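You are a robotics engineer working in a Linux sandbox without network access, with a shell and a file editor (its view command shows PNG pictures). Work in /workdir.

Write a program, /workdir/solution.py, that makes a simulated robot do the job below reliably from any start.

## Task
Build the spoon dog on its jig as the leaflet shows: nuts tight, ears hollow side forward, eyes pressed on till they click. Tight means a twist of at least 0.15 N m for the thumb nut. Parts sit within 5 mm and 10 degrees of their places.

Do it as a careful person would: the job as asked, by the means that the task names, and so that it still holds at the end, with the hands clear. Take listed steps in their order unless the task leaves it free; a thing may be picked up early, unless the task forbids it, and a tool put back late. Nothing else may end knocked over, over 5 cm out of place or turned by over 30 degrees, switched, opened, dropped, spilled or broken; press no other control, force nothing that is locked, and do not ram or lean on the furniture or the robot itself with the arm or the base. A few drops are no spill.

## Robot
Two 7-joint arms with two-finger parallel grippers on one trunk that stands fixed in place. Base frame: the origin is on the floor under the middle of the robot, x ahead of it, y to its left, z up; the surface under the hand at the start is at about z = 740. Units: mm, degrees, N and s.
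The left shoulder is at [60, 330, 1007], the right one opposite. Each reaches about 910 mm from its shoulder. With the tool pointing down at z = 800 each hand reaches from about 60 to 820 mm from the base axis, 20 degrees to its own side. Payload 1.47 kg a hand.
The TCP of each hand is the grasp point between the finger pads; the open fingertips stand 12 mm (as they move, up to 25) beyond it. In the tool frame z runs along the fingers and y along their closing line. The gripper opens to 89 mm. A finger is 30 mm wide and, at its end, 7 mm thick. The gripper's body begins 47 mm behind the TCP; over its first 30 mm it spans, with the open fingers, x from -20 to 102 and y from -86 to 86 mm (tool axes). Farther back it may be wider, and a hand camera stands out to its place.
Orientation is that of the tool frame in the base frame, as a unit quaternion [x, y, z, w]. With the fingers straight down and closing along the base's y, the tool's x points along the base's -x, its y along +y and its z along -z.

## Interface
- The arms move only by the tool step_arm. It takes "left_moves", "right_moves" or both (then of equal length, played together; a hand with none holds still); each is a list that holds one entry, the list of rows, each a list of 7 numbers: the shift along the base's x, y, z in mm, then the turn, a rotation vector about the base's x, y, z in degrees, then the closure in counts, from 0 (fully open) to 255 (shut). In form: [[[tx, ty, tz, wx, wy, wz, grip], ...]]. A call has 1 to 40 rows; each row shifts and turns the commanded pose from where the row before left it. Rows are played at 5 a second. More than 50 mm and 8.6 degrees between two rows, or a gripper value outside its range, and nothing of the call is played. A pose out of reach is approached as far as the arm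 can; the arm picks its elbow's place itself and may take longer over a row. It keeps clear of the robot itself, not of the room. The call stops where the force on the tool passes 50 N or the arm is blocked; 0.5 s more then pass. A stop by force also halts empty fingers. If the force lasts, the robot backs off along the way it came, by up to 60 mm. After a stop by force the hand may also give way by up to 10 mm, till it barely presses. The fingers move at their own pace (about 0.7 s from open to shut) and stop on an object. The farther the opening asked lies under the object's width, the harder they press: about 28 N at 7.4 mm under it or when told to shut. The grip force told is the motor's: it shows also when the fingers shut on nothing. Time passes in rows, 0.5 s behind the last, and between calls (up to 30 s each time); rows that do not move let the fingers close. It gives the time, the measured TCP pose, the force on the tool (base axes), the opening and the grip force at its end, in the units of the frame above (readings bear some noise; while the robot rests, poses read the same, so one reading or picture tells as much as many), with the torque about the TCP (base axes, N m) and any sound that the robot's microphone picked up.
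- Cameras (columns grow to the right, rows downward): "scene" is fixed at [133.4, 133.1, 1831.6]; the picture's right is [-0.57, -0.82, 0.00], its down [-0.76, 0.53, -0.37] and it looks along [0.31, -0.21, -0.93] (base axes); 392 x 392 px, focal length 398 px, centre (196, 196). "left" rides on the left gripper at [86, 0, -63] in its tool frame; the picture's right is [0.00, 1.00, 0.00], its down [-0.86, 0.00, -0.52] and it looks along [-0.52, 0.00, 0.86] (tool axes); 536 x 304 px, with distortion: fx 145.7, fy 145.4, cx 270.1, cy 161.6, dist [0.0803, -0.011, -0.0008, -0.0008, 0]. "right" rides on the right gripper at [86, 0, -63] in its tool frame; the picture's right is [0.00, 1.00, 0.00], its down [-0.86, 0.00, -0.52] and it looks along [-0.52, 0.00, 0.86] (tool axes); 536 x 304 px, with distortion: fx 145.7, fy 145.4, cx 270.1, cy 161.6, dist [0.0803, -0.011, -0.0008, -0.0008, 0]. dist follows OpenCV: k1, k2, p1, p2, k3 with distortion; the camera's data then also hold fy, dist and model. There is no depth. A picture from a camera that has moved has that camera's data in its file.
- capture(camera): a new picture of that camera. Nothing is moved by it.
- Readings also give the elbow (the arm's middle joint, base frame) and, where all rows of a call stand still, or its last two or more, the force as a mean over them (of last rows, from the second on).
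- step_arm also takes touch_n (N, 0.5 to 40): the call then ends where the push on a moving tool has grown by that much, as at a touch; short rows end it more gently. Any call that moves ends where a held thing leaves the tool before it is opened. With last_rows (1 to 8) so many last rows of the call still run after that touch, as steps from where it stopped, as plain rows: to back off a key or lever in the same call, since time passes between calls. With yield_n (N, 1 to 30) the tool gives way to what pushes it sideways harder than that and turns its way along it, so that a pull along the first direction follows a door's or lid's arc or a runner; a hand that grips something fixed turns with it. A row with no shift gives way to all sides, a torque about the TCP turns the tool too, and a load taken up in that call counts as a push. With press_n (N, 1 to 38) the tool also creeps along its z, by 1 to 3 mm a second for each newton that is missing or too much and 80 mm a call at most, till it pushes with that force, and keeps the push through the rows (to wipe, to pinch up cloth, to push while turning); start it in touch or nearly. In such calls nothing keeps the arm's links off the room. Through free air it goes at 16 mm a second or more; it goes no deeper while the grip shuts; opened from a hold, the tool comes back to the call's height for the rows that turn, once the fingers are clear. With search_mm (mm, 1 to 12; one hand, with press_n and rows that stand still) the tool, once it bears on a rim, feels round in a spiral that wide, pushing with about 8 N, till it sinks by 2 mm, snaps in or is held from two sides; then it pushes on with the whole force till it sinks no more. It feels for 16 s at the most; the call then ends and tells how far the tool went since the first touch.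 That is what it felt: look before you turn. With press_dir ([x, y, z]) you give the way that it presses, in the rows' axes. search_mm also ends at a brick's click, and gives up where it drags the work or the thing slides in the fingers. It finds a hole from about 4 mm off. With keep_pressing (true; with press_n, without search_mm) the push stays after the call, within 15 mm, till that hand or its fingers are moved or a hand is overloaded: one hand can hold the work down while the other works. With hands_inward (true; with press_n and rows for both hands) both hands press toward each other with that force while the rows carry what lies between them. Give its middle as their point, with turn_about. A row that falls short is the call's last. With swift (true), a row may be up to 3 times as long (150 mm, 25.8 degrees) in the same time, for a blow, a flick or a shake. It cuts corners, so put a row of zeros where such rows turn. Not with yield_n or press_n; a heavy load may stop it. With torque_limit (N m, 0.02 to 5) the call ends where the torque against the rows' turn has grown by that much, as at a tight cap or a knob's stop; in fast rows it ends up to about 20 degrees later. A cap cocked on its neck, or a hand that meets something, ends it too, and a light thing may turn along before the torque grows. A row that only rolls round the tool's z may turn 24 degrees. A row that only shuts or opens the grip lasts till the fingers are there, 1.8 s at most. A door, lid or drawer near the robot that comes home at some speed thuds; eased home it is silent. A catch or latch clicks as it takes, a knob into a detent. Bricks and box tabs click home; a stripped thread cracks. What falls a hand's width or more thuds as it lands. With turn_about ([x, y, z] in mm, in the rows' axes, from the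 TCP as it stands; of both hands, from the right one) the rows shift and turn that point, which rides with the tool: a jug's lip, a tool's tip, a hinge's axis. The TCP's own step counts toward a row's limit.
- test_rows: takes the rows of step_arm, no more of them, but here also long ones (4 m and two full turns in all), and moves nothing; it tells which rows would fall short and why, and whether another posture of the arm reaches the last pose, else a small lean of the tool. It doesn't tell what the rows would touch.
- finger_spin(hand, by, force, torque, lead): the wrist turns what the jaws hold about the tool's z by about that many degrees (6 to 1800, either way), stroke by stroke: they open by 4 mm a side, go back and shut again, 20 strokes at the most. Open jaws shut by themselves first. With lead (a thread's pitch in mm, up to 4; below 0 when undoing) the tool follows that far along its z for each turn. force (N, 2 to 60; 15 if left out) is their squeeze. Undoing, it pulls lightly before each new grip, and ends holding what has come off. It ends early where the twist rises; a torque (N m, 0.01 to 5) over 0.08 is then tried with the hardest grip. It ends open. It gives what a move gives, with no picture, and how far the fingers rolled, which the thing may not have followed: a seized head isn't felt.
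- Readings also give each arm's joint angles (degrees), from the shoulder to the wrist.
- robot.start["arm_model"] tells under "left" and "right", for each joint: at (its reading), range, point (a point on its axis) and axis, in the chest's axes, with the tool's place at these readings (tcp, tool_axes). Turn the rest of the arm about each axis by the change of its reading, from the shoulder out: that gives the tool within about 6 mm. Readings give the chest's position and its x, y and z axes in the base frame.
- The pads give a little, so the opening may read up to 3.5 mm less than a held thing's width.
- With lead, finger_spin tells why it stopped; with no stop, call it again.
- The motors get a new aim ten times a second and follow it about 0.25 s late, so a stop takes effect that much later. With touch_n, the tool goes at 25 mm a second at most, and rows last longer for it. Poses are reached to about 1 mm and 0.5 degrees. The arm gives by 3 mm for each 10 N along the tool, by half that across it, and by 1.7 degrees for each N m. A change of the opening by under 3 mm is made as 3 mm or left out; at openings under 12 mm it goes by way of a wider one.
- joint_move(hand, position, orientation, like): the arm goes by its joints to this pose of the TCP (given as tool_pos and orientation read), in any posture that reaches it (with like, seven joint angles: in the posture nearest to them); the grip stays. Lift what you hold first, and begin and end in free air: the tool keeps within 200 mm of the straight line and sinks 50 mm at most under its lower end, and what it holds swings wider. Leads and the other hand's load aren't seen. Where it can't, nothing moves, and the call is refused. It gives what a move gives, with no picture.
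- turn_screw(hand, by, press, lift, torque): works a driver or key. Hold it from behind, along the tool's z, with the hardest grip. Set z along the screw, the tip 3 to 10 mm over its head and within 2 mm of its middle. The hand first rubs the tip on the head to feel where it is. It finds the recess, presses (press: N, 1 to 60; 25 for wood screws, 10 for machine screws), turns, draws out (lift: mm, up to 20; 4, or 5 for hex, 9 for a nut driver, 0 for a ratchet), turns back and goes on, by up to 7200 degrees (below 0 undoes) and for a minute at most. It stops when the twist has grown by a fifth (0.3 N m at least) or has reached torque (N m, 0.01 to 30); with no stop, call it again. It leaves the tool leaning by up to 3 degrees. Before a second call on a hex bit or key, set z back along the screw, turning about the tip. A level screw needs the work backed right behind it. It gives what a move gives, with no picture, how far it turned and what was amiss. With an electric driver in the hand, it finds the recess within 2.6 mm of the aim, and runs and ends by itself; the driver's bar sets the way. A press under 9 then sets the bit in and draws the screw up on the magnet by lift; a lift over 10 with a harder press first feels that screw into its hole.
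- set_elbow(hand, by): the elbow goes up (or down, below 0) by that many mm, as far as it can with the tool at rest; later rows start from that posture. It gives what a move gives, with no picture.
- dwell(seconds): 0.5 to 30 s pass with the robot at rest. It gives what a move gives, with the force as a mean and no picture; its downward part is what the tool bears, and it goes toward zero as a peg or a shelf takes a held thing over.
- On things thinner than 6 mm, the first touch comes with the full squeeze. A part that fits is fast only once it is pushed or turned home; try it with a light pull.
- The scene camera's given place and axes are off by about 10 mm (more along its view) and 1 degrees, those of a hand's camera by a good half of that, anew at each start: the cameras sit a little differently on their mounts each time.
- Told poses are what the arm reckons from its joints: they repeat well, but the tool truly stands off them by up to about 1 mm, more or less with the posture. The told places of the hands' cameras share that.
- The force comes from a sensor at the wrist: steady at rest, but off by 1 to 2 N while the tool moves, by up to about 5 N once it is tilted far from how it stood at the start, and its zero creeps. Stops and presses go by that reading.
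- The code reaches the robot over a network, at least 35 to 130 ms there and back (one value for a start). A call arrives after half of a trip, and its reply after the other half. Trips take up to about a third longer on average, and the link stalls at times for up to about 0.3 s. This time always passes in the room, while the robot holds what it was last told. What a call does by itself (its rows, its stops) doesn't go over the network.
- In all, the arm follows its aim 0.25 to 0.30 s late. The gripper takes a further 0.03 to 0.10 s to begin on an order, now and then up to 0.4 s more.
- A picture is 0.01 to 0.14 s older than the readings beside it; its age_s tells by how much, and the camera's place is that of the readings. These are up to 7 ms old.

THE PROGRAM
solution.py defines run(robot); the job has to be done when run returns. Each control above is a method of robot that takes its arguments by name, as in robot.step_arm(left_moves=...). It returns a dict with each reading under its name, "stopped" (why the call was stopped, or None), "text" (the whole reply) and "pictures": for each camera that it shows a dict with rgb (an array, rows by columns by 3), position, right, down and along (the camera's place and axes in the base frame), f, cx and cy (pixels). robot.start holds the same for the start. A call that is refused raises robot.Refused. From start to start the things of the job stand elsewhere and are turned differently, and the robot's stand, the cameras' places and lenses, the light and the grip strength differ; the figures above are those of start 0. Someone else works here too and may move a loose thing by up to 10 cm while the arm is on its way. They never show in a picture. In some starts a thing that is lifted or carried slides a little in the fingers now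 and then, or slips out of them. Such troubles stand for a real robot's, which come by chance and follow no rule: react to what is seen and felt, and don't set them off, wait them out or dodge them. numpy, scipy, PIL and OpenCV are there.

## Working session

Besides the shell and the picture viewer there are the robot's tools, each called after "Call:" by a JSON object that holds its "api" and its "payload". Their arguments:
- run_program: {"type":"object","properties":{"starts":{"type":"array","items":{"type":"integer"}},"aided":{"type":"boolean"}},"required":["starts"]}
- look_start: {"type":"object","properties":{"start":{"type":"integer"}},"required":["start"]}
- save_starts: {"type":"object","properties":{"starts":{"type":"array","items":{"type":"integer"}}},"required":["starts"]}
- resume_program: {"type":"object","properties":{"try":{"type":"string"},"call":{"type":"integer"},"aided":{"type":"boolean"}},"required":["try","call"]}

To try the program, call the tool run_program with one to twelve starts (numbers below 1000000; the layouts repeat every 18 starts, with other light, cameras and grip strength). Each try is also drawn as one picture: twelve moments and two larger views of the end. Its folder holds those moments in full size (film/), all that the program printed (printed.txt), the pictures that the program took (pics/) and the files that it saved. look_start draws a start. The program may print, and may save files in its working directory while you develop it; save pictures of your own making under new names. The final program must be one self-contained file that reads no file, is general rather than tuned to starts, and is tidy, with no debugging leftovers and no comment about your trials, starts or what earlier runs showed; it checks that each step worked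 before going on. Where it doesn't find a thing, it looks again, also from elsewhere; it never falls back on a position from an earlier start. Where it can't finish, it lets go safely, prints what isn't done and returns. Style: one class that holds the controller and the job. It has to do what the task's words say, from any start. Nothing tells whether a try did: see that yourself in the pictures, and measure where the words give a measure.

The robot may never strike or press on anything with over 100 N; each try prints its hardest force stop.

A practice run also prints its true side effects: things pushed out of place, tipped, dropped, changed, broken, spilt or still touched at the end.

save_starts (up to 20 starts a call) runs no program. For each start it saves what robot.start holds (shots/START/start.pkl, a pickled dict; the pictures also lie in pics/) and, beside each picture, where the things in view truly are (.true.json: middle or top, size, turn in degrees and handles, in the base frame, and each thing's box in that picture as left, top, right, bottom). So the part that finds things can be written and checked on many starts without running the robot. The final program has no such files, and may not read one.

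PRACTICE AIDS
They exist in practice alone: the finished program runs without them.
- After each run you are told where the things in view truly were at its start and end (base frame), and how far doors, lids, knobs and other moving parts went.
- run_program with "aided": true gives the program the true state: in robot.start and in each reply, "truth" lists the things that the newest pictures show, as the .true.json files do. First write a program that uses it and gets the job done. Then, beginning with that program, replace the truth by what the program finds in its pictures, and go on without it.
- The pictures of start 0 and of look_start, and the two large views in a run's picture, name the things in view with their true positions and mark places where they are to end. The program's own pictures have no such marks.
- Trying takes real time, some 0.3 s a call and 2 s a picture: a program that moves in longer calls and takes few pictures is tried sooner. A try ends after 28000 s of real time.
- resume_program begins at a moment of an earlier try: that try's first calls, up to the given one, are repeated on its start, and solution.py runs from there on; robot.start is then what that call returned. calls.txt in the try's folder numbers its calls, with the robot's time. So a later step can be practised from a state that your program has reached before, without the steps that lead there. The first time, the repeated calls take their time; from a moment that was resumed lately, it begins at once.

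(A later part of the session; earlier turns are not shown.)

Call:
{"api": "run_program", "payload": {"starts": [134,135,136,137,138,139,140,141,142,143,144,145], "aided": true}}

```text
start 134: the program ran to its end; ended at 1097 s after 780 calls; force stops 0; side effects: none; picture: runs/053_start134/film.png
truly, at the start (base frame, mm): spoon spine middle [447.0, 225.0, 758.0], turned 57.0 degrees; spoon tongue middle [516.0, 441.0, 768.0], turned -86.0 degrees; spoon skull middle [422.0, 422.0, 779.0], turned -86.0 degrees; right hind leg middle [558.0, -126.0, 791.0], turned -78.0 degrees; left hind leg middle [703.0, -263.0, 795.0], turned -39.0 degrees; right front leg middle [692.0, -140.0, 791.0], turned 52.0 degrees; left front leg middle [568.0, -267.0, 795.0], turned -94.0 degrees; spoon ear middle [434.0, -26.0, 780.0], turned -92.0 degrees; spoon ear middle [432.0, -76.0, 780.0], turned -92.0 degrees; spoon tail middle [430.0, -137.0, 793.0], turned -92.0 degrees; spacer ring middle [429.0, -181.0, 759.0], turned -92.0 degrees; spacer ring middle [427.0, -226.0, 759.0], turned -92.0 degrees; thumb nut middle [522.0, 9.0, 761.0], turned -69.0 degrees; thumb nut middle [547.0, 63.0, 761.0], turned -7.0 degrees; thumb nut middle [360.0, -40.0, 759.0], turned -93.0 degrees; fittings board middle [401.0, -120.0, 750.0], turned -92.0 degrees
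truly, at the end (base frame, mm): spoon spine middle [402.0, 144.0, 755.0], turned 60.0 degrees; spoon tongue middle [516.0, 441.0, 768.0], turned -86.0 degrees; spoon skull middle [422.0, 422.0, 779.0], turned -86.0 degrees; right hind leg middle [558.0, -126.0, 791.0], turned -78.0 degrees; left hind leg middle [703.0, -263.0, 795.0], turned -39.0 degrees; right front leg middle [692.0, -140.0, 791.0], turned 52.0 degrees; left front leg middle [568.0, -267.0, 795.0], turned -94.0 degrees; spoon ear middle [432.0, -76.0, 780.0], turned -92.0 degrees; spoon tail middle [430.0, -137.0, 793.0], turned -92.0 degrees; spacer ring middle [429.0, -181.0, 759.0], turned -92.0 degrees; spacer ring middle [427.0, -226.0, 759.0], turned -92.0 degrees; thumb nut middle [446.0, 140.0, 749.0], turned 44.0 degrees; thumb nut middle [359.0, -40.0, 759.0], turned -93.0 degrees; bead eye middle [644.0, -62.0, 746.0], turned -170.0 degrees; spoon board middle [515.0, 457.0, 768.0], turned -86.0 degrees
At the spine: the fingers met something at the nut.
At the spine: the jig isn't as it should be.
At the spine: the jig isn't as it should be.
At the spine: there is no way to bring the spine to its place.
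At the spine: the spine was put down.
At the spine: the fingers met something at the spine.
Stopped: list index out of range.
Not done: spine, right front leg, right hind leg, left front leg, left hind leg, shoulder spacer, hip spacer, shoulder nut, hip nut, tail, tongue, skull, neck nut, left eye, right eye, left ear, right ear.

start 135: the program ran to its end; ended at 2159 s after 1260 calls; force stops 0; side effects: none; picture: runs/053_start135/film.png
truly, at the start (base frame, mm): spoon spine middle [434.0, 6.0, 766.0], turned -146.0 degrees; spoon tongue middle [455.0, 273.0, 768.0], turned -83.0 degrees; spoon skull middle [363.0, 249.0, 779.0], turned -83.0 degrees; right hind leg middle [350.0, -111.0, 791.0], turned 27.0 degrees; left hind leg middle [741.0, -324.0, 795.0], turned -141.0 degrees; right front leg middle [518.0, -223.0, 791.0], turned 60.0 degrees; left front leg middle [563.0, -395.0, 795.0], turned -171.0 degrees; spoon ear middle [394.0, -215.0, 780.0], turned -87.0 degrees; spoon ear middle [397.0, -265.0, 780.0], turned -87.0 degrees; spoon tail middle [400.0, -326.0, 793.0], turned -87.0 degrees; spacer ring middle [402.0, -370.0, 759.0], turned -87.0 degrees; spacer ring middle [404.0, -415.0, 759.0], turned -87.0 degrees; thumb nut middle [521.0, -137.0, 761.0], turned -52.0 degrees; thumb nut middle [355.0, -374.0, 759.0], turned -177.0 degrees; thumb nut middle [355.0, -311.0, 759.0], turned 40.0 degrees; bead eye middle [275.0, -265.0, 746.0], turned -103.0 degrees
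truly, at the end (base frame, mm): spoon spine middle [520.0, 5.0, 869.0], turned -90.0 degrees; spoon tongue middle [522.0, 111.0, 884.0], turned -92.0 degrees; spoon skull middle [521.0, 95.0, 895.0], turned -92.0 degrees; right hind leg middle [541.0, -78.0, 803.0], turned -87.0 degrees; left hind leg middle [498.0, -80.0, 807.0], turned -88.0 degrees; right front leg middle [540.0, 36.0, 803.0], turned -87.0 degrees; left front leg middle [497.0, 34.0, 807.0], turned -88.0 degrees; spoon ear middle [505.0, 79.0, 922.0], turned -90.0 degrees; spoon ear middle [536.0, 78.0, 922.0], turned -92.0 degrees; spoon tail middle [521.0, -133.0, 886.0], turned -90.0 degrees; spacer ring middle [520.0, -97.0, 865.0], turned -73.0 degrees; spacer ring middle [520.0, 3.0, 865.0], turned -179.0 degrees; thumb nut middle [520.0, 57.0, 907.0], turned 67.0 degrees; thumb nut middle [520.0, 3.0, 877.0], turned -134.0 degrees; thumb nut middle [520.0, -97.0, 877.0], turned -7.0 degrees; bead eye middle [530.0, 104.0, 904.0], turned 178.0 degrees
At the right hind leg: the fingers didn't close on the right hind leg.
The spoon dog is built.

start 136: the program ran to its end; ended at 2046 s after 1332 calls; force stops 0; side effects: none; picture: runs/053_start136/film.png
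truly, at the start (base frame, mm): spoon spine middle [566.0, 208.0, 760.0], turned 20.0 degrees; spoon tongue middle [617.0, 530.0, 768.0], turned -95.0 degrees; spoon skull middle [521.0, 525.0, 779.0], turned -95.0 degrees; right hind leg middle [647.0, 37.0, 791.0], turned -2.0 degrees; left hind leg middle [895.0, -106.0, 795.0], turned 147.0 degrees; right front leg middle [767.0, -29.0, 791.0], turned -94.0 degrees; left front leg middle [722.0, -154.0, 795.0], turned -153.0 degrees; spoon ear middle [550.0, 25.0, 780.0], turned -90.0 degrees; spoon ear middle [550.0, -25.0, 780.0], turned -90.0 degrees; spoon tail middle [550.0, -86.0, 793.0], turned -90.0 degrees; spacer ring middle [550.0, -130.0, 759.0], turned -90.0 degrees; spacer ring middle [550.0, -175.0, 759.0], turned -90.0 degrees; thumb nut middle [447.0, -131.0, 749.0], turned 95.0 degrees; thumb nut middle [512.0, 21.0, 759.0], turned 5.0 degrees; thumb nut middle [449.0, 104.0, 749.0], turned 46.0 degrees; bead eye middle [426.0, -204.0, 746.0], turned -139.0 degrees
truly, at the end (base frame, mm): spoon spine middle [670.0, 255.0, 869.0], turned -90.0 degrees; spoon tongue middle [670.0, 362.0, 884.0], turned -89.0 degrees; spoon skull middle [670.0, 345.0, 895.0], turned -90.0 degrees; right hind leg middle [691.0, 172.0, 803.0], turned -87.0 degrees; left hind leg middle [648.0, 170.0, 807.0], turned -88.0 degrees; right front leg middle [693.0, 285.0, 803.0], turned -91.0 degrees; left front leg middle [648.0, 285.0, 807.0], turned -89.0 degrees; spoon ear middle [654.0, 329.0, 922.0], turned -90.0 degrees; spoon ear middle [686.0, 330.0, 922.0], turned -88.0 degrees; spoon tail middle [671.0, 117.0, 886.0], turned -90.0 degrees; spacer ring middle [670.0, 153.0, 865.0], turned -122.0 degrees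; spacer ring middle [670.0, 253.0, 865.0], turned -104.0 degrees; thumb nut middle [670.0, 253.0, 877.0], turned 6.0 degrees; thumb nut middle [670.0, 153.0, 877.0], turned -57.0 degrees; thumb nut middle [670.0, 307.0, 907.0], turned -166.0 degrees; bead eye middle [679.0, 355.0, 904.0], turned 9.0 degrees
At the right hind leg: the right hind leg slipped out of the fingers.
The spoon dog is built.

start 137: the program ran to its end; ended at 2016 s after 1260 calls; force stops 0; side effects: none; picture: runs/053_start137/film.png
truly, at the start (base frame, mm): spoon spine middle [490.0, 339.0, 789.0], turned 107.0 degrees; spoon tongue middle [393.0, 384.0, 768.0], turned -92.0 degrees; spoon skull middle [297.0, 376.0, 779.0], turned -92.0 degrees; right hind leg middle [493.0, -212.0, 791.0], turned -102.0 degrees; left hind leg middle [649.0, -235.0, 795.0], turned 155.0 degrees; right front leg middle [298.0, 135.0, 791.0], turned -32.0 degrees; left front leg middle [628.0, -352.0, 795.0], turned 9.0 degrees; spoon ear middle [352.0, -142.0, 780.0], turned -88.0 degrees; spoon ear middle [354.0, -192.0, 780.0], turned -88.0 degrees; spoon tail middle [357.0, -253.0, 793.0], turned -88.0 degrees; spacer ring middle [358.0, -297.0, 759.0], turned -88.0 degrees; spacer ring middle [360.0, -342.0, 759.0], turned -88.0 degrees; thumb nut middle [282.0, 33.0, 749.0], turned 109.0 degrees; thumb nut middle [498.0, -61.0, 751.0], turned -131.0 degrees; thumb nut middle [228.0, -217.0, 749.0], turned 122.0 degrees; bead eye middle [269.0, -84.0, 746.0], turned -2.0 degrees
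truly, at the end (base frame, mm): spoon spine middle [470.0, 105.0, 869.0], turned -90.0 degrees; spoon tongue middle [470.0, 212.0, 884.0], turned -90.0 degrees; spoon skull middle [470.0, 195.0, 895.0], turned -89.0 degrees; right hind leg middle [491.0, 23.0, 803.0], turned -87.0 degrees; left hind leg middle [449.0, 22.0, 807.0], turned -92.0 degrees; right front leg middle [490.0, 136.0, 803.0], turned -88.0 degrees; left front leg middle [448.0, 134.0, 807.0], turned -88.0 degrees; spoon ear middle [454.0, 179.0, 922.0], turned -89.0 degrees; spoon ear middle [485.0, 181.0, 922.0], turned -90.0 degrees; spoon tail middle [470.0, -33.0, 886.0], turned -90.0 degrees; spacer ring middle [470.0, 3.0, 865.0], turned -93.0 degrees; spacer ring middle [470.0, 103.0, 865.0], turned -104.0 degrees; thumb nut middle [470.0, 103.0, 877.0], turned -159.0 degrees; thumb nut middle [470.0, 157.0, 907.0], turned 76.0 degrees; thumb nut middle [470.0, 3.0, 877.0], turned -135.0 degrees; bead eye middle [478.0, 205.0, 904.0], turned -151.0 degrees
The spoon dog is built.

start 138: the program ran to its end; ended at 2057 s after 1187 calls; force stops 0; side effects: none; picture: runs/053_start138/film.png
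truly, at the start (base frame, mm): spoon spine middle [575.0, 285.0, 756.0], turned 87.0 degrees; spoon tongue middle [391.0, 385.0, 768.0], turned -87.0 degrees; spoon skull middle [297.0, 367.0, 779.0], turned -87.0 degrees; right hind leg middle [437.0, -202.0, 791.0], turned -95.0 degrees; left hind leg middle [715.0, -278.0, 795.0], turned -6.0 degrees; right front leg middle [535.0, -128.0, 791.0], turned -126.0 degrees; left front leg middle [476.0, -322.0, 795.0], turned -128.0 degrees; spoon ear middle [353.0, -140.0, 780.0], turned -89.0 degrees; spoon ear middle [354.0, -190.0, 780.0], turned -89.0 degrees; spoon tail middle [355.0, -251.0, 793.0], turned -89.0 degrees; spacer ring middle [356.0, -295.0, 759.0], turned -89.0 degrees; spacer ring middle [357.0, -340.0, 759.0], turned -89.0 degrees; thumb nut middle [380.0, 30.0, 749.0], turned -49.0 degrees; thumb nut middle [390.0, -34.0, 749.0], turned -129.0 degrees; thumb nut middle [245.0, -171.0, 749.0], turned -116.0 degrees; bead eye middle [439.0, -133.0, 746.0], turned 132.0 degrees
truly, at the end (base frame, mm): spoon spine middle [470.0, 105.0, 869.0], turned -89.0 degrees; spoon tongue middle [469.0, 211.0, 884.0], turned -90.0 degrees; spoon skull middle [469.0, 195.0, 895.0], turned -89.0 degrees; right hind leg middle [491.0, 22.0, 803.0], turned -87.0 degrees; left hind leg middle [448.0, 21.0, 807.0], turned -89.0 degrees; right front leg middle [490.0, 136.0, 803.0], turned -88.0 degrees; left front leg middle [447.0, 134.0, 807.0], turned -88.0 degrees; spoon ear middle [453.0, 180.0, 922.0], turned -90.0 degrees; spoon ear middle [484.0, 180.0, 922.0], turned -90.0 degrees; spoon tail middle [471.0, -33.0, 886.0], turned -89.0 degrees; spacer ring middle [470.0, 3.0, 865.0], turned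 -74.0 degrees; spacer ring middle [470.0, 104.0, 865.0], turned 90.0 degrees; thumb nut middle [471.0, 3.0, 877.0], turned 69.0 degrees; thumb nut middle [469.0, 157.0, 907.0], turned -139.0 degrees; thumb nut middle [470.0, 103.0, 877.0], turned -41.0 degrees; bead eye middle [477.0, 205.0, 904.0], turned -150.0 degrees
The spoon dog is built.

start 139: the program ran to its end; ended at 3050 s after 1742 calls; force stops 0; side effects: none; picture: runs/053_start139/film.png
truly, at the start (base frame, mm): spoon spine middle [342.0, 27.0, 756.0], turned -75.0 degrees; spoon tongue middle [410.0, 281.0, 768.0], turned -90.0 degrees; spoon skull middle [315.0, 269.0, 779.0], turned -90.0 degrees; right hind leg middle [460.0, -299.0, 791.0], turned -91.0 degrees; left hind leg middle [722.0, -326.0, 795.0], turned -4.0 degrees; right front leg middle [627.0, -265.0, 791.0], turned -90.0 degrees; left front leg middle [464.0, -419.0, 795.0], turned -84.0 degrees; spoon ear middle [347.0, -245.0, 780.0], turned -89.0 degrees; spoon ear middle [347.0, -295.0, 780.0], turned -89.0 degrees; spoon tail middle [348.0, -356.0, 793.0], turned -89.0 degrees; spacer ring middle [348.0, -400.0, 759.0], turned -89.0 degrees; spacer ring middle [349.0, -445.0, 759.0], turned -89.0 degrees; thumb nut middle [250.0, -53.0, 749.0], turned 35.0 degrees; thumb nut middle [517.0, -114.0, 761.0], turned 8.0 degrees; thumb nut middle [388.0, -177.0, 749.0], turned 4.0 degrees; bead eye middle [404.0, -455.0, 746.0], turned -139.0 degrees
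truly, at the end (base frame, mm): spoon spine middle [470.0, 5.0, 869.0], turned -89.0 degrees; spoon tongue middle [466.0, 112.0, 884.0], turned -87.0 degrees; spoon skull middle [469.0, 95.0, 895.0], turned -90.0 degrees; right hind leg middle [491.0, -77.0, 803.0], turned -86.0 degrees; left hind leg middle [448.0, -79.0, 807.0], turned -89.0 degrees; right front leg middle [491.0, 35.0, 803.0], turned -90.0 degrees; left front leg middle [447.0, 35.0, 807.0], turned -89.0 degrees; spoon ear middle [484.0, 80.0, 922.0], turned -94.0 degrees; spoon ear middle [453.0, 81.0, 922.0], turned -92.0 degrees; spoon tail middle [471.0, -133.0, 886.0], turned -89.0 degrees; spacer ring middle [470.0, -97.0, 865.0], turned -78.0 degrees; spacer ring middle [469.0, 3.0, 865.0], turned -89.0 degrees; thumb nut middle [470.0, 3.0, 877.0], turned -44.0 degrees; thumb nut middle [469.0, 57.0, 907.0], turned 165.0 degrees; thumb nut middle [470.0, -97.0, 877.0], turned -28.0 degrees; bead eye middle [477.0, 105.0, 904.0], turned -16.0 degrees
At the spine: the spine slipped out of the fingers.
At the right front leg: the right front leg slipped out of the fingers.
At the right front leg: the right front leg has slid in the fingers.
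At the right front leg: the right front leg has slid in the fingers.
At the right front leg: the right front leg slipped out of the fingers.
At the right hind leg: the right hind leg slipped out of the fingers.
At the right hind leg: the right hind leg slipped out of the fingers.
At the left hind leg: the left hind leg slipped out of the fingers.
At the left hind leg: the left hind leg was put down.
At the shoulder nut: the nut slipped out of the fingers.
At the left ear: the left ear stays 9.7 mm off its seat.
The spoon dog is built.

start 140: the program ran to its end; ended at 2165 s after 1367 calls; force stops 0; side effects: none; picture: runs/053_start140/film.png
truly, at the start (base frame, mm): spoon spine middle [642.0, 465.0, 756.0], turned 83.0 degrees; spoon tongue middle [443.0, 425.0, 768.0], turned -88.0 degrees; spoon skull middle [349.0, 410.0, 779.0], turned -88.0 degrees; right hind leg middle [343.0, 106.0, 791.0], turned -26.0 degrees; left hind leg middle [618.0, -222.0, 795.0], turned -79.0 degrees; right front leg middle [544.0, -85.0, 791.0], turned 140.0 degrees; left front leg middle [494.0, -259.0, 795.0], turned -82.0 degrees; spoon ear middle [406.0, -70.0, 780.0], turned -94.0 degrees; spoon ear middle [402.0, -120.0, 780.0], turned -94.0 degrees; spoon tail middle [399.0, -181.0, 793.0], turned -94.0 degrees; spacer ring middle [396.0, -225.0, 759.0], turned -94.0 degrees; spacer ring middle [393.0, -269.0, 759.0], turned -94.0 degrees; thumb nut middle [386.0, -314.0, 749.0], turned -7.0 degrees; thumb nut middle [382.0, 239.0, 749.0], turned 97.0 degrees; thumb nut middle [268.0, -225.0, 749.0], turned 169.0 degrees; bead eye middle [423.0, 121.0, 746.0], turned 125.0 degrees
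truly, at the end (base frame, mm): spoon spine middle [520.0, 155.0, 869.0], turned -90.0 degrees; spoon tongue middle [519.0, 261.0, 884.0], turned -89.0 degrees; spoon skull middle [520.0, 244.0, 895.0], turned -90.0 degrees; right hind leg middle [541.0, 72.0, 803.0], turned -88.0 degrees; left hind leg middle [497.0, 70.0, 807.0], turned -87.0 degrees; right front leg middle [541.0, 185.0, 803.0], turned -90.0 degrees; left front leg middle [497.0, 184.0, 807.0], turned -89.0 degrees; spoon ear middle [504.0, 229.0, 922.0], turned -89.0 degrees; spoon ear middle [535.0, 230.0, 922.0], turned -93.0 degrees; spoon tail middle [520.0, 17.0, 886.0], turned -90.0 degrees; spacer ring middle [520.0, 53.0, 865.0], turned -102.0 degrees; spacer ring middle [520.0, 153.0, 865.0], turned -103.0 degrees; thumb nut middle [520.0, 53.0, 877.0], turned 21.0 degrees; thumb nut middle [520.0, 153.0, 877.0], turned 66.0 degrees; thumb nut middle [520.0, 207.0, 907.0], turned -11.0 degrees; bead eye middle [528.0, 255.0, 904.0], turned 65.0 degrees
The spoon dog is built.

start 141: the program ran to its end; ended at 2024 s after 1329 calls; force stops 0; side effects: none; picture: runs/053_start141/film.png
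truly, at the start (base frame, mm): spoon spine middle [501.0, 108.0, 766.0], turned 113.0 degrees; spoon tongue middle [517.0, 322.0, 768.0], turned -89.0 degrees; spoon skull middle [423.0, 309.0, 779.0], turned -89.0 degrees; right hind leg middle [637.0, -127.0, 791.0], turned 64.0 degrees; left hind leg middle [831.0, -339.0, 795.0], turned -171.0 degrees; right front leg middle [605.0, -245.0, 791.0], turned -156.0 degrees; left front leg middle [641.0, -366.0, 795.0], turned 177.0 degrees; spoon ear middle [462.0, -186.0, 780.0], turned -92.0 degrees; spoon ear middle [460.0, -236.0, 780.0], turned -92.0 degrees; spoon tail middle [457.0, -297.0, 793.0], turned -92.0 degrees; spacer ring middle [455.0, -341.0, 759.0], turned -92.0 degrees; spacer ring middle [454.0, -386.0, 759.0], turned -92.0 degrees; thumb nut middle [736.0, -261.0, 749.0], turned 140.0 degrees; thumb nut middle [401.0, -84.0, 749.0], turned -29.0 degrees; thumb nut middle [354.0, -46.0, 749.0], turned 88.0 degrees; bead eye middle [342.0, -344.0, 746.0], turned 167.0 degrees
truly, at the end (base frame, mm): spoon spine middle [570.0, 55.0, 869.0], turned -90.0 degrees; spoon skull middle [570.0, 145.0, 895.0], turned -90.0 degrees; right hind leg middle [591.0, -28.0, 803.0], turned -87.0 degrees; left hind leg middle [548.0, -29.0, 807.0], turned -89.0 degrees; right front leg middle [592.0, 84.0, 803.0], turned -91.0 degrees; left front leg middle [547.0, 84.0, 807.0], turned -89.0 degrees; spoon ear middle [462.0, -187.0, 780.0], turned -93.0 degrees; spoon ear middle [460.0, -237.0, 780.0], turned -93.0 degrees; spoon tail middle [570.0, -83.0, 886.0], turned -90.0 degrees; thumb nut middle [405.0, 127.0, 752.0], turned 59.0 degrees; thumb nut middle [570.0, -47.0, 877.0], turned 151.0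 degrees; thumb nut middle [570.0, 53.0, 877.0], turned 105.0 degrees; fittings board middle [428.0, -280.0, 750.0], turned -93.0 degrees; spoon board middle [517.0, 339.0, 768.0], turned -89.0 degrees
At the spine: the spine slipped out of the fingers.
At the right front leg: the right front leg slipped out of the fingers.
At the shoulder spacer: the spacer slipped out of the fingers.
At the hip nut: the fingers didn't close on the nut.
At the tail: the tail slipped out of the fingers.
At the neck nut: the nut slipped out of the fingers.
At the neck nut: the nut slipped out of the fingers.
Stopped: 'NoneType' object has no attribute 'in_hand'.
Not done: neck nut, left eye, right eye, left ear, right ear.

start 142: the program ran to its end; ended at 2093 s after 1108 calls; force stops 0; side effects: none; picture: runs/053_start142/film.png
truly, at the start (base frame, mm): spoon spine middle [553.0, 503.0, 787.0], turned -47.0 degrees; spoon tongue middle [403.0, 442.0, 768.0], turned -89.0 degrees; spoon skull middle [308.0, 428.0, 779.0], turned -89.0 degrees; right hind leg middle [434.0, -145.0, 791.0], turned -87.0 degrees; left hind leg middle [665.0, -207.0, 795.0], turned 130.0 degrees; right front leg middle [555.0, -17.0, 791.0], turned -93.0 degrees; left front leg middle [522.0, -170.0, 795.0], turned 72.0 degrees; spoon ear middle [351.0, -65.0, 780.0], turned -91.0 degrees; spoon ear middle [350.0, -115.0, 780.0], turned -91.0 degrees; spoon tail middle [349.0, -176.0, 793.0], turned -91.0 degrees; spacer ring middle [348.0, -220.0, 759.0], turned -91.0 degrees; spacer ring middle [347.0, -265.0, 759.0], turned -91.0 degrees; thumb nut middle [444.0, 148.0, 761.0], turned 116.0 degrees; thumb nut middle [301.0, 51.0, 749.0], turned -8.0 degrees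; thumb nut middle [250.0, 0.0, 749.0], turned -78.0 degrees; bead eye middle [364.0, 103.0, 746.0], turned 136.0 degrees
truly, at the end (base frame, mm): spoon spine middle [470.0, 155.0, 869.0], turned -91.0 degrees; spoon tongue middle [470.0, 261.0, 884.0], turned -89.0 degrees; spoon skull middle [472.0, 245.0, 895.0], turned -91.0 degrees; right hind leg middle [490.0, 72.0, 803.0], turned -88.0 degrees; left hind leg middle [448.0, 72.0, 807.0], turned -92.0 degrees; right front leg middle [492.0, 185.0, 803.0], turned -89.0 degrees; left front leg middle [447.0, 183.0, 807.0], turned -86.0 degrees; spoon ear middle [456.0, 230.0, 922.0], turned -91.0 degrees; spoon ear middle [487.0, 229.0, 922.0], turned -91.0 degrees; spoon tail middle [469.0, 17.0, 886.0], turned -91.0 degrees; spacer ring middle [470.0, 53.0, 865.0], turned -88.0 degrees; spacer ring middle [471.0, 153.0, 865.0], turned 71.0 degrees; thumb nut middle [471.0, 207.0, 907.0], turned 160.0 degrees; thumb nut middle [470.0, 53.0, 877.0], turned -11.0 degrees; thumb nut middle [470.0, 153.0, 877.0], turned -7.0 degrees; bead eye middle [480.0, 255.0, 904.0], turned 105.0 degrees
At the shoulder nut: the shoulder nut's thread hasn't caught.
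The spoon dog is built.

start 143: the program ran to its end; ended at 2185 s after 1095 calls; force stops 0; side effects: none; picture: runs/053_start143/film.png
truly, at the start (base frame, mm): spoon spine middle [353.0, 248.0, 759.0], turned 107.0 degrees; spoon tongue middle [439.0, 489.0, 768.0], turned -87.0 degrees; spoon skull middle [345.0, 471.0, 779.0], turned -87.0 degrees; right hind leg middle [433.0, -45.0, 791.0], turned -96.0 degrees; left hind leg middle [689.0, -146.0, 795.0], turned -117.0 degrees; right front leg middle [537.0, -16.0, 791.0], turned -56.0 degrees; left front leg middle [475.0, -226.0, 795.0], turned 95.0 degrees; spoon ear middle [337.0, -11.0, 780.0], turned -91.0 degrees; spoon ear middle [336.0, -61.0, 780.0], turned -91.0 degrees; spoon tail middle [334.0, -122.0, 793.0], turned -91.0 degrees; spacer ring middle [333.0, -166.0, 759.0], turned -91.0 degrees; spacer ring middle [332.0, -211.0, 759.0], turned -91.0 degrees; thumb nut middle [283.0, -64.0, 759.0], turned -156.0 degrees; thumb nut middle [314.0, 84.0, 749.0], turned 54.0 degrees; thumb nut middle [540.0, -119.0, 749.0], turned 48.0 degrees; bead eye middle [259.0, 17.0, 756.0], turned -20.0 degrees
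truly, at the end (base frame, mm): spoon spine middle [470.0, 204.0, 869.0], turned -90.0 degrees; spoon tongue middle [470.0, 311.0, 884.0], turned -90.0 degrees; spoon skull middle [471.0, 294.0, 895.0], turned -90.0 degrees; right hind leg middle [491.0, 122.0, 803.0], turned -87.0 degrees; left hind leg middle [449.0, 121.0, 807.0], turned -92.0 degrees; right front leg middle [491.0, 235.0, 803.0], turned -88.0 degrees; left front leg middle [448.0, 234.0, 807.0], turned -90.0 degrees; spoon ear middle [455.0, 280.0, 922.0], turned -89.0 degrees; spoon ear middle [486.0, 278.0, 922.0], turned -90.0 degrees; spoon tail middle [470.0, 66.0, 886.0], turned -90.0 degrees; spacer ring middle [470.0, 102.0, 865.0], turned 105.0 degrees; spacer ring middle [470.0, 202.0, 865.0], turned 180.0 degrees; thumb nut middle [470.0, 103.0, 877.0], turned 49.0 degrees; thumb nut middle [470.0, 257.0, 907.0], turned -93.0 degrees; thumb nut middle [470.0, 203.0, 877.0], turned 60.0 degrees; bead eye middle [462.0, 304.0, 904.0], turned 135.0 degrees
At the shoulder spacer: the spacer slipped out of the fingers.
The spoon dog is built.

start 144: the program ran to its end; ended at 2386 s after 1352 calls; force stops 0; side effects: none; picture: runs/053_start144/film.png
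truly, at the start (base frame, mm): spoon spine middle [432.0, 186.0, 759.0], turned 30.0 degrees; spoon tongue middle [475.0, 340.0, 768.0], turned -86.0 degrees; spoon skull middle [381.0, 321.0, 779.0], turned -86.0 degrees; right hind leg middle [489.0, -249.0, 791.0], turned -95.0 degrees; left hind leg middle [714.0, -357.0, 795.0], turned -82.0 degrees; right front leg middle [597.0, -240.0, 791.0], turned -97.0 degrees; left front leg middle [497.0, -359.0, 795.0], turned 66.0 degrees; spoon ear middle [400.0, -175.0, 780.0], turned -90.0 degrees; spoon ear middle [400.0, -225.0, 780.0], turned -90.0 degrees; spoon tail middle [400.0, -286.0, 793.0], turned -90.0 degrees; spacer ring middle [400.0, -330.0, 759.0], turned -90.0 degrees; spacer ring middle [400.0, -375.0, 759.0], turned -90.0 degrees; thumb nut middle [600.0, -164.0, 749.0], turned -92.0 degrees; thumb nut middle [282.0, -371.0, 749.0], turned 163.0 degrees; thumb nut middle [605.0, -383.0, 749.0], turned 87.0 degrees; bead eye middle [411.0, -98.0, 746.0], turned -42.0 degrees
truly, at the end (base frame, mm): spoon spine middle [520.0, 54.0, 869.0], turned -90.0 degrees; spoon tongue middle [523.0, 161.0, 884.0], turned -92.0 degrees; spoon skull middle [521.0, 144.0, 895.0], turned -91.0 degrees; right hind leg middle [540.0, -28.0, 803.0], turned -87.0 degrees; left hind leg middle [498.0, -30.0, 807.0], turned -89.0 degrees; right front leg middle [541.0, 85.0, 803.0], turned -88.0 degrees; left front leg middle [498.0, 84.0, 807.0], turned -88.0 degrees; spoon ear middle [505.0, 130.0, 922.0], turned -93.0 degrees; spoon ear middle [536.0, 129.0, 922.0], turned -90.0 degrees; spoon tail middle [519.0, -84.0, 886.0], turned -90.0 degrees; spacer ring middle [519.0, -47.0, 865.0], turned -73.0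 degrees; spacer ring middle [521.0, 52.0, 865.0], turned 76.0 degrees; thumb nut middle [520.0, -47.0, 877.0], turned -42.0 degrees; thumb nut middle [521.0, 107.0, 907.0], turned -60.0 degrees; thumb nut middle [520.0, 53.0, 877.0], turned -112.0 degrees; bead eye middle [513.0, 155.0, 904.0], turned -163.0 degrees
At the shoulder nut: the nut isn't where it was.
At the hip nut: the hip nut's thread hasn't caught.
At the hip nut: the hip nut's thread hasn't caught.
The spoon dog is built.

start 145: the program ran to its end; ended at 1949 s after 1000 calls; force stops 0; side effects: none; picture: runs/053_start145/film.png
truly, at the start (base frame, mm): spoon spine middle [460.0, 311.0, 767.0], turned -89.0 degrees; spoon tongue middle [401.0, 420.0, 768.0], turned -84.0 degrees; spoon skull middle [308.0, 398.0, 779.0], turned -84.0 degrees; right hind leg middle [688.0, -225.0, 791.0], turned 83.0 degrees; left hind leg middle [446.0, -84.0, 795.0], turned 4.0 degrees; right front leg middle [549.0, -133.0, 791.0], turned 93.0 degrees; left front leg middle [473.0, -247.0, 795.0], turned -16.0 degrees; spoon ear middle [350.0, -75.0, 780.0], turned -90.0 degrees; spoon ear middle [350.0, -125.0, 780.0], turned -90.0 degrees; spoon tail middle [350.0, -186.0, 793.0], turned -90.0 degrees; spacer ring middle [350.0, -230.0, 759.0], turned -90.0 degrees; spacer ring middle [350.0, -275.0, 759.0], turned -90.0 degrees; thumb nut middle [262.0, 10.0, 749.0], turned -158.0 degrees; thumb nut middle [426.0, -172.0, 749.0], turned -20.0 degrees; thumb nut middle [558.0, -45.0, 749.0], turned 111.0 degrees; bead eye middle [316.0, -65.0, 756.0], turned 41.0 degrees
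truly, at the end (base frame, mm): spoon spine middle [470.0, 154.0, 869.0], turned -90.0 degrees; spoon tongue middle [470.0, 261.0, 884.0], turned -90.0 degrees; spoon skull middle [469.0, 244.0, 895.0], turned -89.0 degrees; right hind leg middle [491.0, 72.0, 803.0], turned -87.0 degrees; left hind leg middle [449.0, 71.0, 807.0], turned -91.0 degrees; right front leg middle [490.0, 185.0, 803.0], turned -87.0 degrees; left front leg middle [448.0, 184.0, 807.0], turned -90.0 degrees; spoon ear middle [454.0, 228.0, 922.0], turned -88.0 degrees; spoon ear middle [485.0, 230.0, 922.0], turned -88.0 degrees; spoon tail middle [471.0, 16.0, 886.0], turned -90.0 degrees; spacer ring middle [470.0, 53.0, 865.0], turned -78.0 degrees; spacer ring middle [470.0, 153.0, 865.0], turned 78.0 degrees; thumb nut middle [470.0, 207.0, 907.0], turned 155.0 degrees; thumb nut middle [470.0, 53.0, 877.0], turned 144.0 degrees; thumb nut middle [470.0, 153.0, 877.0], turned 66.0 degrees; bead eye middle [461.0, 254.0, 904.0], turned 1.0 degrees
The spoon dog is built.
```

```bash
cd /workdir; for s in 134 141; do grep -A30 "STOPPED" runs/053_start$s/log.txt | grep -v '^\s*[\^~]*$' | cut -c1-170 | head -30; done; W=170 X="agree\|elbow\|board\|watch\|route\|peck\|first fit\|at grasp\|absent" ./lg 053_start134 0 120 | cut -c1-190
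```

```text
[769 t1069 c253 p147] STOPPED Traceback (most recent call last):
  File "/workdir/dog.py", line 3066, in build
    self.do(step)
  File "/workdir/harness.py", line 49, in do
    return super().do(step)
  File "/workdir/dog.py", line 3018, in do
    way = self.next_way(step)
  File "/workdir/dog.py", line 3004, in next_way
    return self.way_to_clear(step) or self.plan(sorted(things, key=lambda thing: -thing.pose[2, 2]), step)
  File "/workdir/harness.py", line 64, in plan
    return super().plan(things,step)
  File "/workdir/dog.py", line 2370, in plan
    for way in self.ways(thing, goals, step.finish == "screw", changes):
  File "/workdir/dog.py", line 2351, in ways
    return [way for hand in hands for way in self.cheapest(hand, thing, True, goals, screwed)]
  File "/workdir/dog.py", line 2204, in cheapest
    failed_here += alike * (start and apart(thing.kind, way.poses[0], thing.pose) < 8)
IndexError: list index out of range
[770 t1069 c253 p147] tight left 4.89 [0.0 21.8] 493.78
[780 t1097 c253 p147] END 395 MB
[1326 t2018 c235 p250] STOPPED Traceback (most recent call last):
  File "/workdir/dog.py", line 3066, in build
    self.do(step)
  File "/workdir/harness.py", line 49, in do
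    return super().do(step)
  File "/workdir/dog.py", line 3020, in do
    self.carry_out(way)
  File "/workdir/dog.py", line 2678, in carry_out
    if self.measure_hold(hand, [self.picture(hand)], self.watch(hand)) > 3:
  File "/workdir/harness.py", line 55, in measure_hold
    r=super().measure_hold(hand,*a); s.versus(s.held[hand]); return r
  File "/workdir/dog.py", line 2577, in measure_hold
    axes, others = tool @ shift(apply(thing.in_hand, thing.centre)), self.beside(thing)
AttributeError: 'NoneType' object has no attribute 'in_hand'
[1327 t2018 c235 p250] tight left -4.51 [0.0 44.2] 519.53
[1329 t2024 c235 p250] END 388 MB
[73 p14] calibration left 0.52 [-3.3 0.9 -13.3 0.5 -0.2 0.2] [572 153 743] -90.23
[73 p14] calibration right 0.62 [1.6 -8.3 -2.2 -0.3 -0.0 -0.3] [569 153 752] -89.93
[124 p26] found ((right hind leg 0.66 [557 -127 791]) (right front leg 0.64 [692 -140 791]) (nut 0.62 [359 -40.0 759]) (left hind leg 0.58 [704 -263 795]) (nut 0.54 [546 
[124 p26] found ((eye 0.73 [496 -164 747]) (eye 0.64 [642 -62.0 747]))
[177 p35] found ((spine 0.45 [447 227 760]))
[217 p44] ===== spine
[231 p47] closely spine 0.45 0.36 [446 228 761] up [-0.0 -1.0 -0.1] moved 1.38
[231 p47]    truth [-0.6 2.6 2.8] tilt 94.17 95
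[231 p47] way nut left set down 1.11 width 23.00 tip [0.0 -5.7 7.6] z [0.0 0.3 -1.0] leans (15 15)
[245 p50] locate nut 0.62 was 0.54 [0.3 -1.3 -8.4 -0.1 -0.0 -1.4]
[248 p50] TROUBLE the fingers met something at the nut
[269 p54] found ((nut 0.56 [547 62.0 756]) (spacer 0.43 [509 308 749]))
[287 p57] closely nut 0.56 0.39 [544 56.6 759] up [0.1 0.5 0.9] moved 7.37
[287 p57]    truth [-2.9 -6.4 -2.3] tilt 30.52 0
[304 p60] closely spacer 0.43 0.34 [513 310 749] up [-0.6 -0.7 0.4] moved 4.92
[304 p60]    truth [84.1 491 -9.5] tilt 63.86 0
[304 p60] way nut right set down 0.31 width 23.00 tip [0.0 -0.0 6.3] z [0.0 -0.0 -1.0] leans (0 0)
[317 p63] locate nut 0.67 was 0.52 [-0.2 -0.5 0.6 -0.1 0.0 -0.0]
[320 p63] closed 23.70 for 23.00 (0.30 0.10 0.00)
[320 p63] lift 0 6.07 6.07 12.00
[321 p63] way nut right set down 0.00 width 23.00 tip [0.0 -0.2 6.3] z [0.0 -0.0 -1.0] leans (1)
[333 p65] unwind left [385 -70.0 816] [-88.7 -23.5 156 130 -88.7 45.4 147]
[336 p65]   raised False [349 54.4 1070] [-83.4 38.4 159 148 -77.1 75.2 144]
[337 p65]   unwound [348 54.1 1069] [59.6 -35.5 6.4 150 -65.2 55.9 138]
[346 p66] in hand nut 0 0 0.57 237 [-0.7 0.1 0.9] [1.0 -0.2 -0.1]
[346 p66]    truth [-1.7 -0.2 -1.1] tilt 0.92 0
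[348 p66] set down nut [-0.3 0.2 -2.0]
[350 p66] way nut right set down 3.74 width 23.00 tip [0.0 -6.0 8.5] z [0.0 0.3 -1.0] leans (29 0)
[351 p66] tight right 7.46 [0.0 15.2] 112.34
[362 p69] locate nut 0.64 was 0.39 [-7.1 3.0 5.3 7.3 26.7 -2.1]
[365 p69] closed 23.90 for 23.00 (0.20 -0.20 0.40)
[365 p69] lift 5 6.98 7.77 12.00
[366 p69] way nut right set down 0.14 width 23.00 tip [0.0 -5.9 9.0] z [-0.0 0.3 -1.0] leans (15)
[383 p72] in hand nut 0 0 0.55 194 [0.6 -0.1 -0.2] [1.3 1.9 0.5]
[383 p72]    truth [-0.8 -0.4 0.4] tilt 2.43 3
[385 p72] set down nut [0.2 -0.0 -1.0]
[387 p72] way spine left mount 8.15 width 5.80 tip [0.0 7.8 25.8] z [0.0 1.0 -0.3] leans (19 75)
[402 p75] locate spine 0.44 was 0.36 [-2.1 9.9 0.6 3.6 1.1 -4.1]
[405 p75] closed 5.60 for 5.80 (-0.10 0.40 0.00)
[405 p75] lift 0 -5.96 -5.96 12.00
[406 p75] --- mount
[415 p78] align jig 0.18 420 [-0.5 -0.5 2.7 0.0 -0.0 0.2]
[415 p78] TROUBLE the jig isn't as it should be
[415 p78] --- mount
[424 p81] align jig 0.17 416 [0.0 1.9 2.3 0.0 -0.0 -0.0]
[424 p81] TROUBLE the jig isn't as it should be
[424 p81] way spine left pass 10.02 width 5.80 tip [-0.0 7.5 25.9] z [-0.0 1.0 -0.3] leans ()
[442 p84] in hand spine 0 -20 0.51 1123 [2.8 -0.6 -5.7] [-6.3 4.4 -1.6]
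[442 p84]    truth [-0.4 -1.2 0.2] tilt 42.27 42
[442 p84] way spine left pass 9.24 width 5.80 tip [0.9 12.8 28.2] z [0.1 1.0 -0.2] leans ()
[459 p87] in hand spine 0 0 0.57 1258 [-0.1 -0.0 0.3] [-0.1 -0.1 0.0]
[459 p87]    truth [-0.8 -0.5 -0.2] tilt 61.57 61
[469 p90] locate spine 0.60 was 0.36 [-0.2 -1.0 0.1 0.4 -0.6 -0.5]
[472 p90] closed 6.00 for 6.10 (0.20 -0.20 0.40)
[474 p90] --- mount
[490 p93] align jig 0.64 955 [-0.5 -1.2 4.3 0.0 -0.0 0.1]
[508 p95] in hand spine 0 0 0.53 1259 [0.2 -0.2 0.4] [-1.0 -1.9 0.2]
[508 p95]    truth [-0.4 0.6 -0.0] tilt 2.46 2
[508 p95] TROUBLE there is no way to bring the spine to its place
[515 p95] TROUBLE the spine was put down
[537 p99] found ()
[537 p99] found ()
[537 p99] found ()
[587 p111] found ()
[587 p111] found ((eye 0.62 [496 -164 747]))
[630 p120] found ((nut 0.58 [359 -40.0 759]))
[672 p129] found ((spine 0.41 [351 152 759]))
[687 p132] closely eye 0.62 0.77 [496 -164 747] up [-0.0 0.0 1.0] moved 0.77
[687 p132]    truth [-1.2 -0.2 0.5] tilt 0.07 0
[699 p135] closely nut 0.58 0.72 [359 -40.1 759] up [-0.0 -0.0 1.0] moved 0.24
[699 p135]    truth [-0.3 -0.1 -0.1] tilt 0.17 0
[718 p138] closely spine 0.41 0.44 [349 152 757] up [0.0 1.0 0.2] moved 5.43
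[718 p138]    truth [-1.5 -4.5 1.4] tilt 76.72 75
[718 p138] way spine right pass 8.13 width 5.80 tip [0.0 -6.0 23.0] z [0.0 -1.0 0.0] leans (13)
[731 p141] locate spine 0.60 was 0.44 [-4.4 -2.9 1.3 -2.7 1.6 0.3]
[734 p141] closed 6.00 for 5.80 (-0.20 -0.50 0.20)
[734 p141] lift 0 7.63 7.63 12.00
[735 p141] way spine right pass 6.78 width 5.80 tip [0.0 -6.0 22.4] z [0.0 -1.0 -0.0] leans ()
[754 p144] in hand spine 21 30 0.49 1133 [0.5 0.0 -0.1] [-0.1 0.5 0.2]
[754 p144]    truth [0.2 1.6 -0.3] tilt 70.42 71
[766 p147] locate spine 0.52 was 0.44 [-0.1 -2.2 -7.8 -0.5 -0.8 0.6]
[769 p147] TROUBLE the fingers met something at the spine
[769 p147] STOPPED Traceback (most recent call last):
[770 p147] tight left 4.89 [0.0 21.8] 493.78
[780 p147] END 395 MB
```

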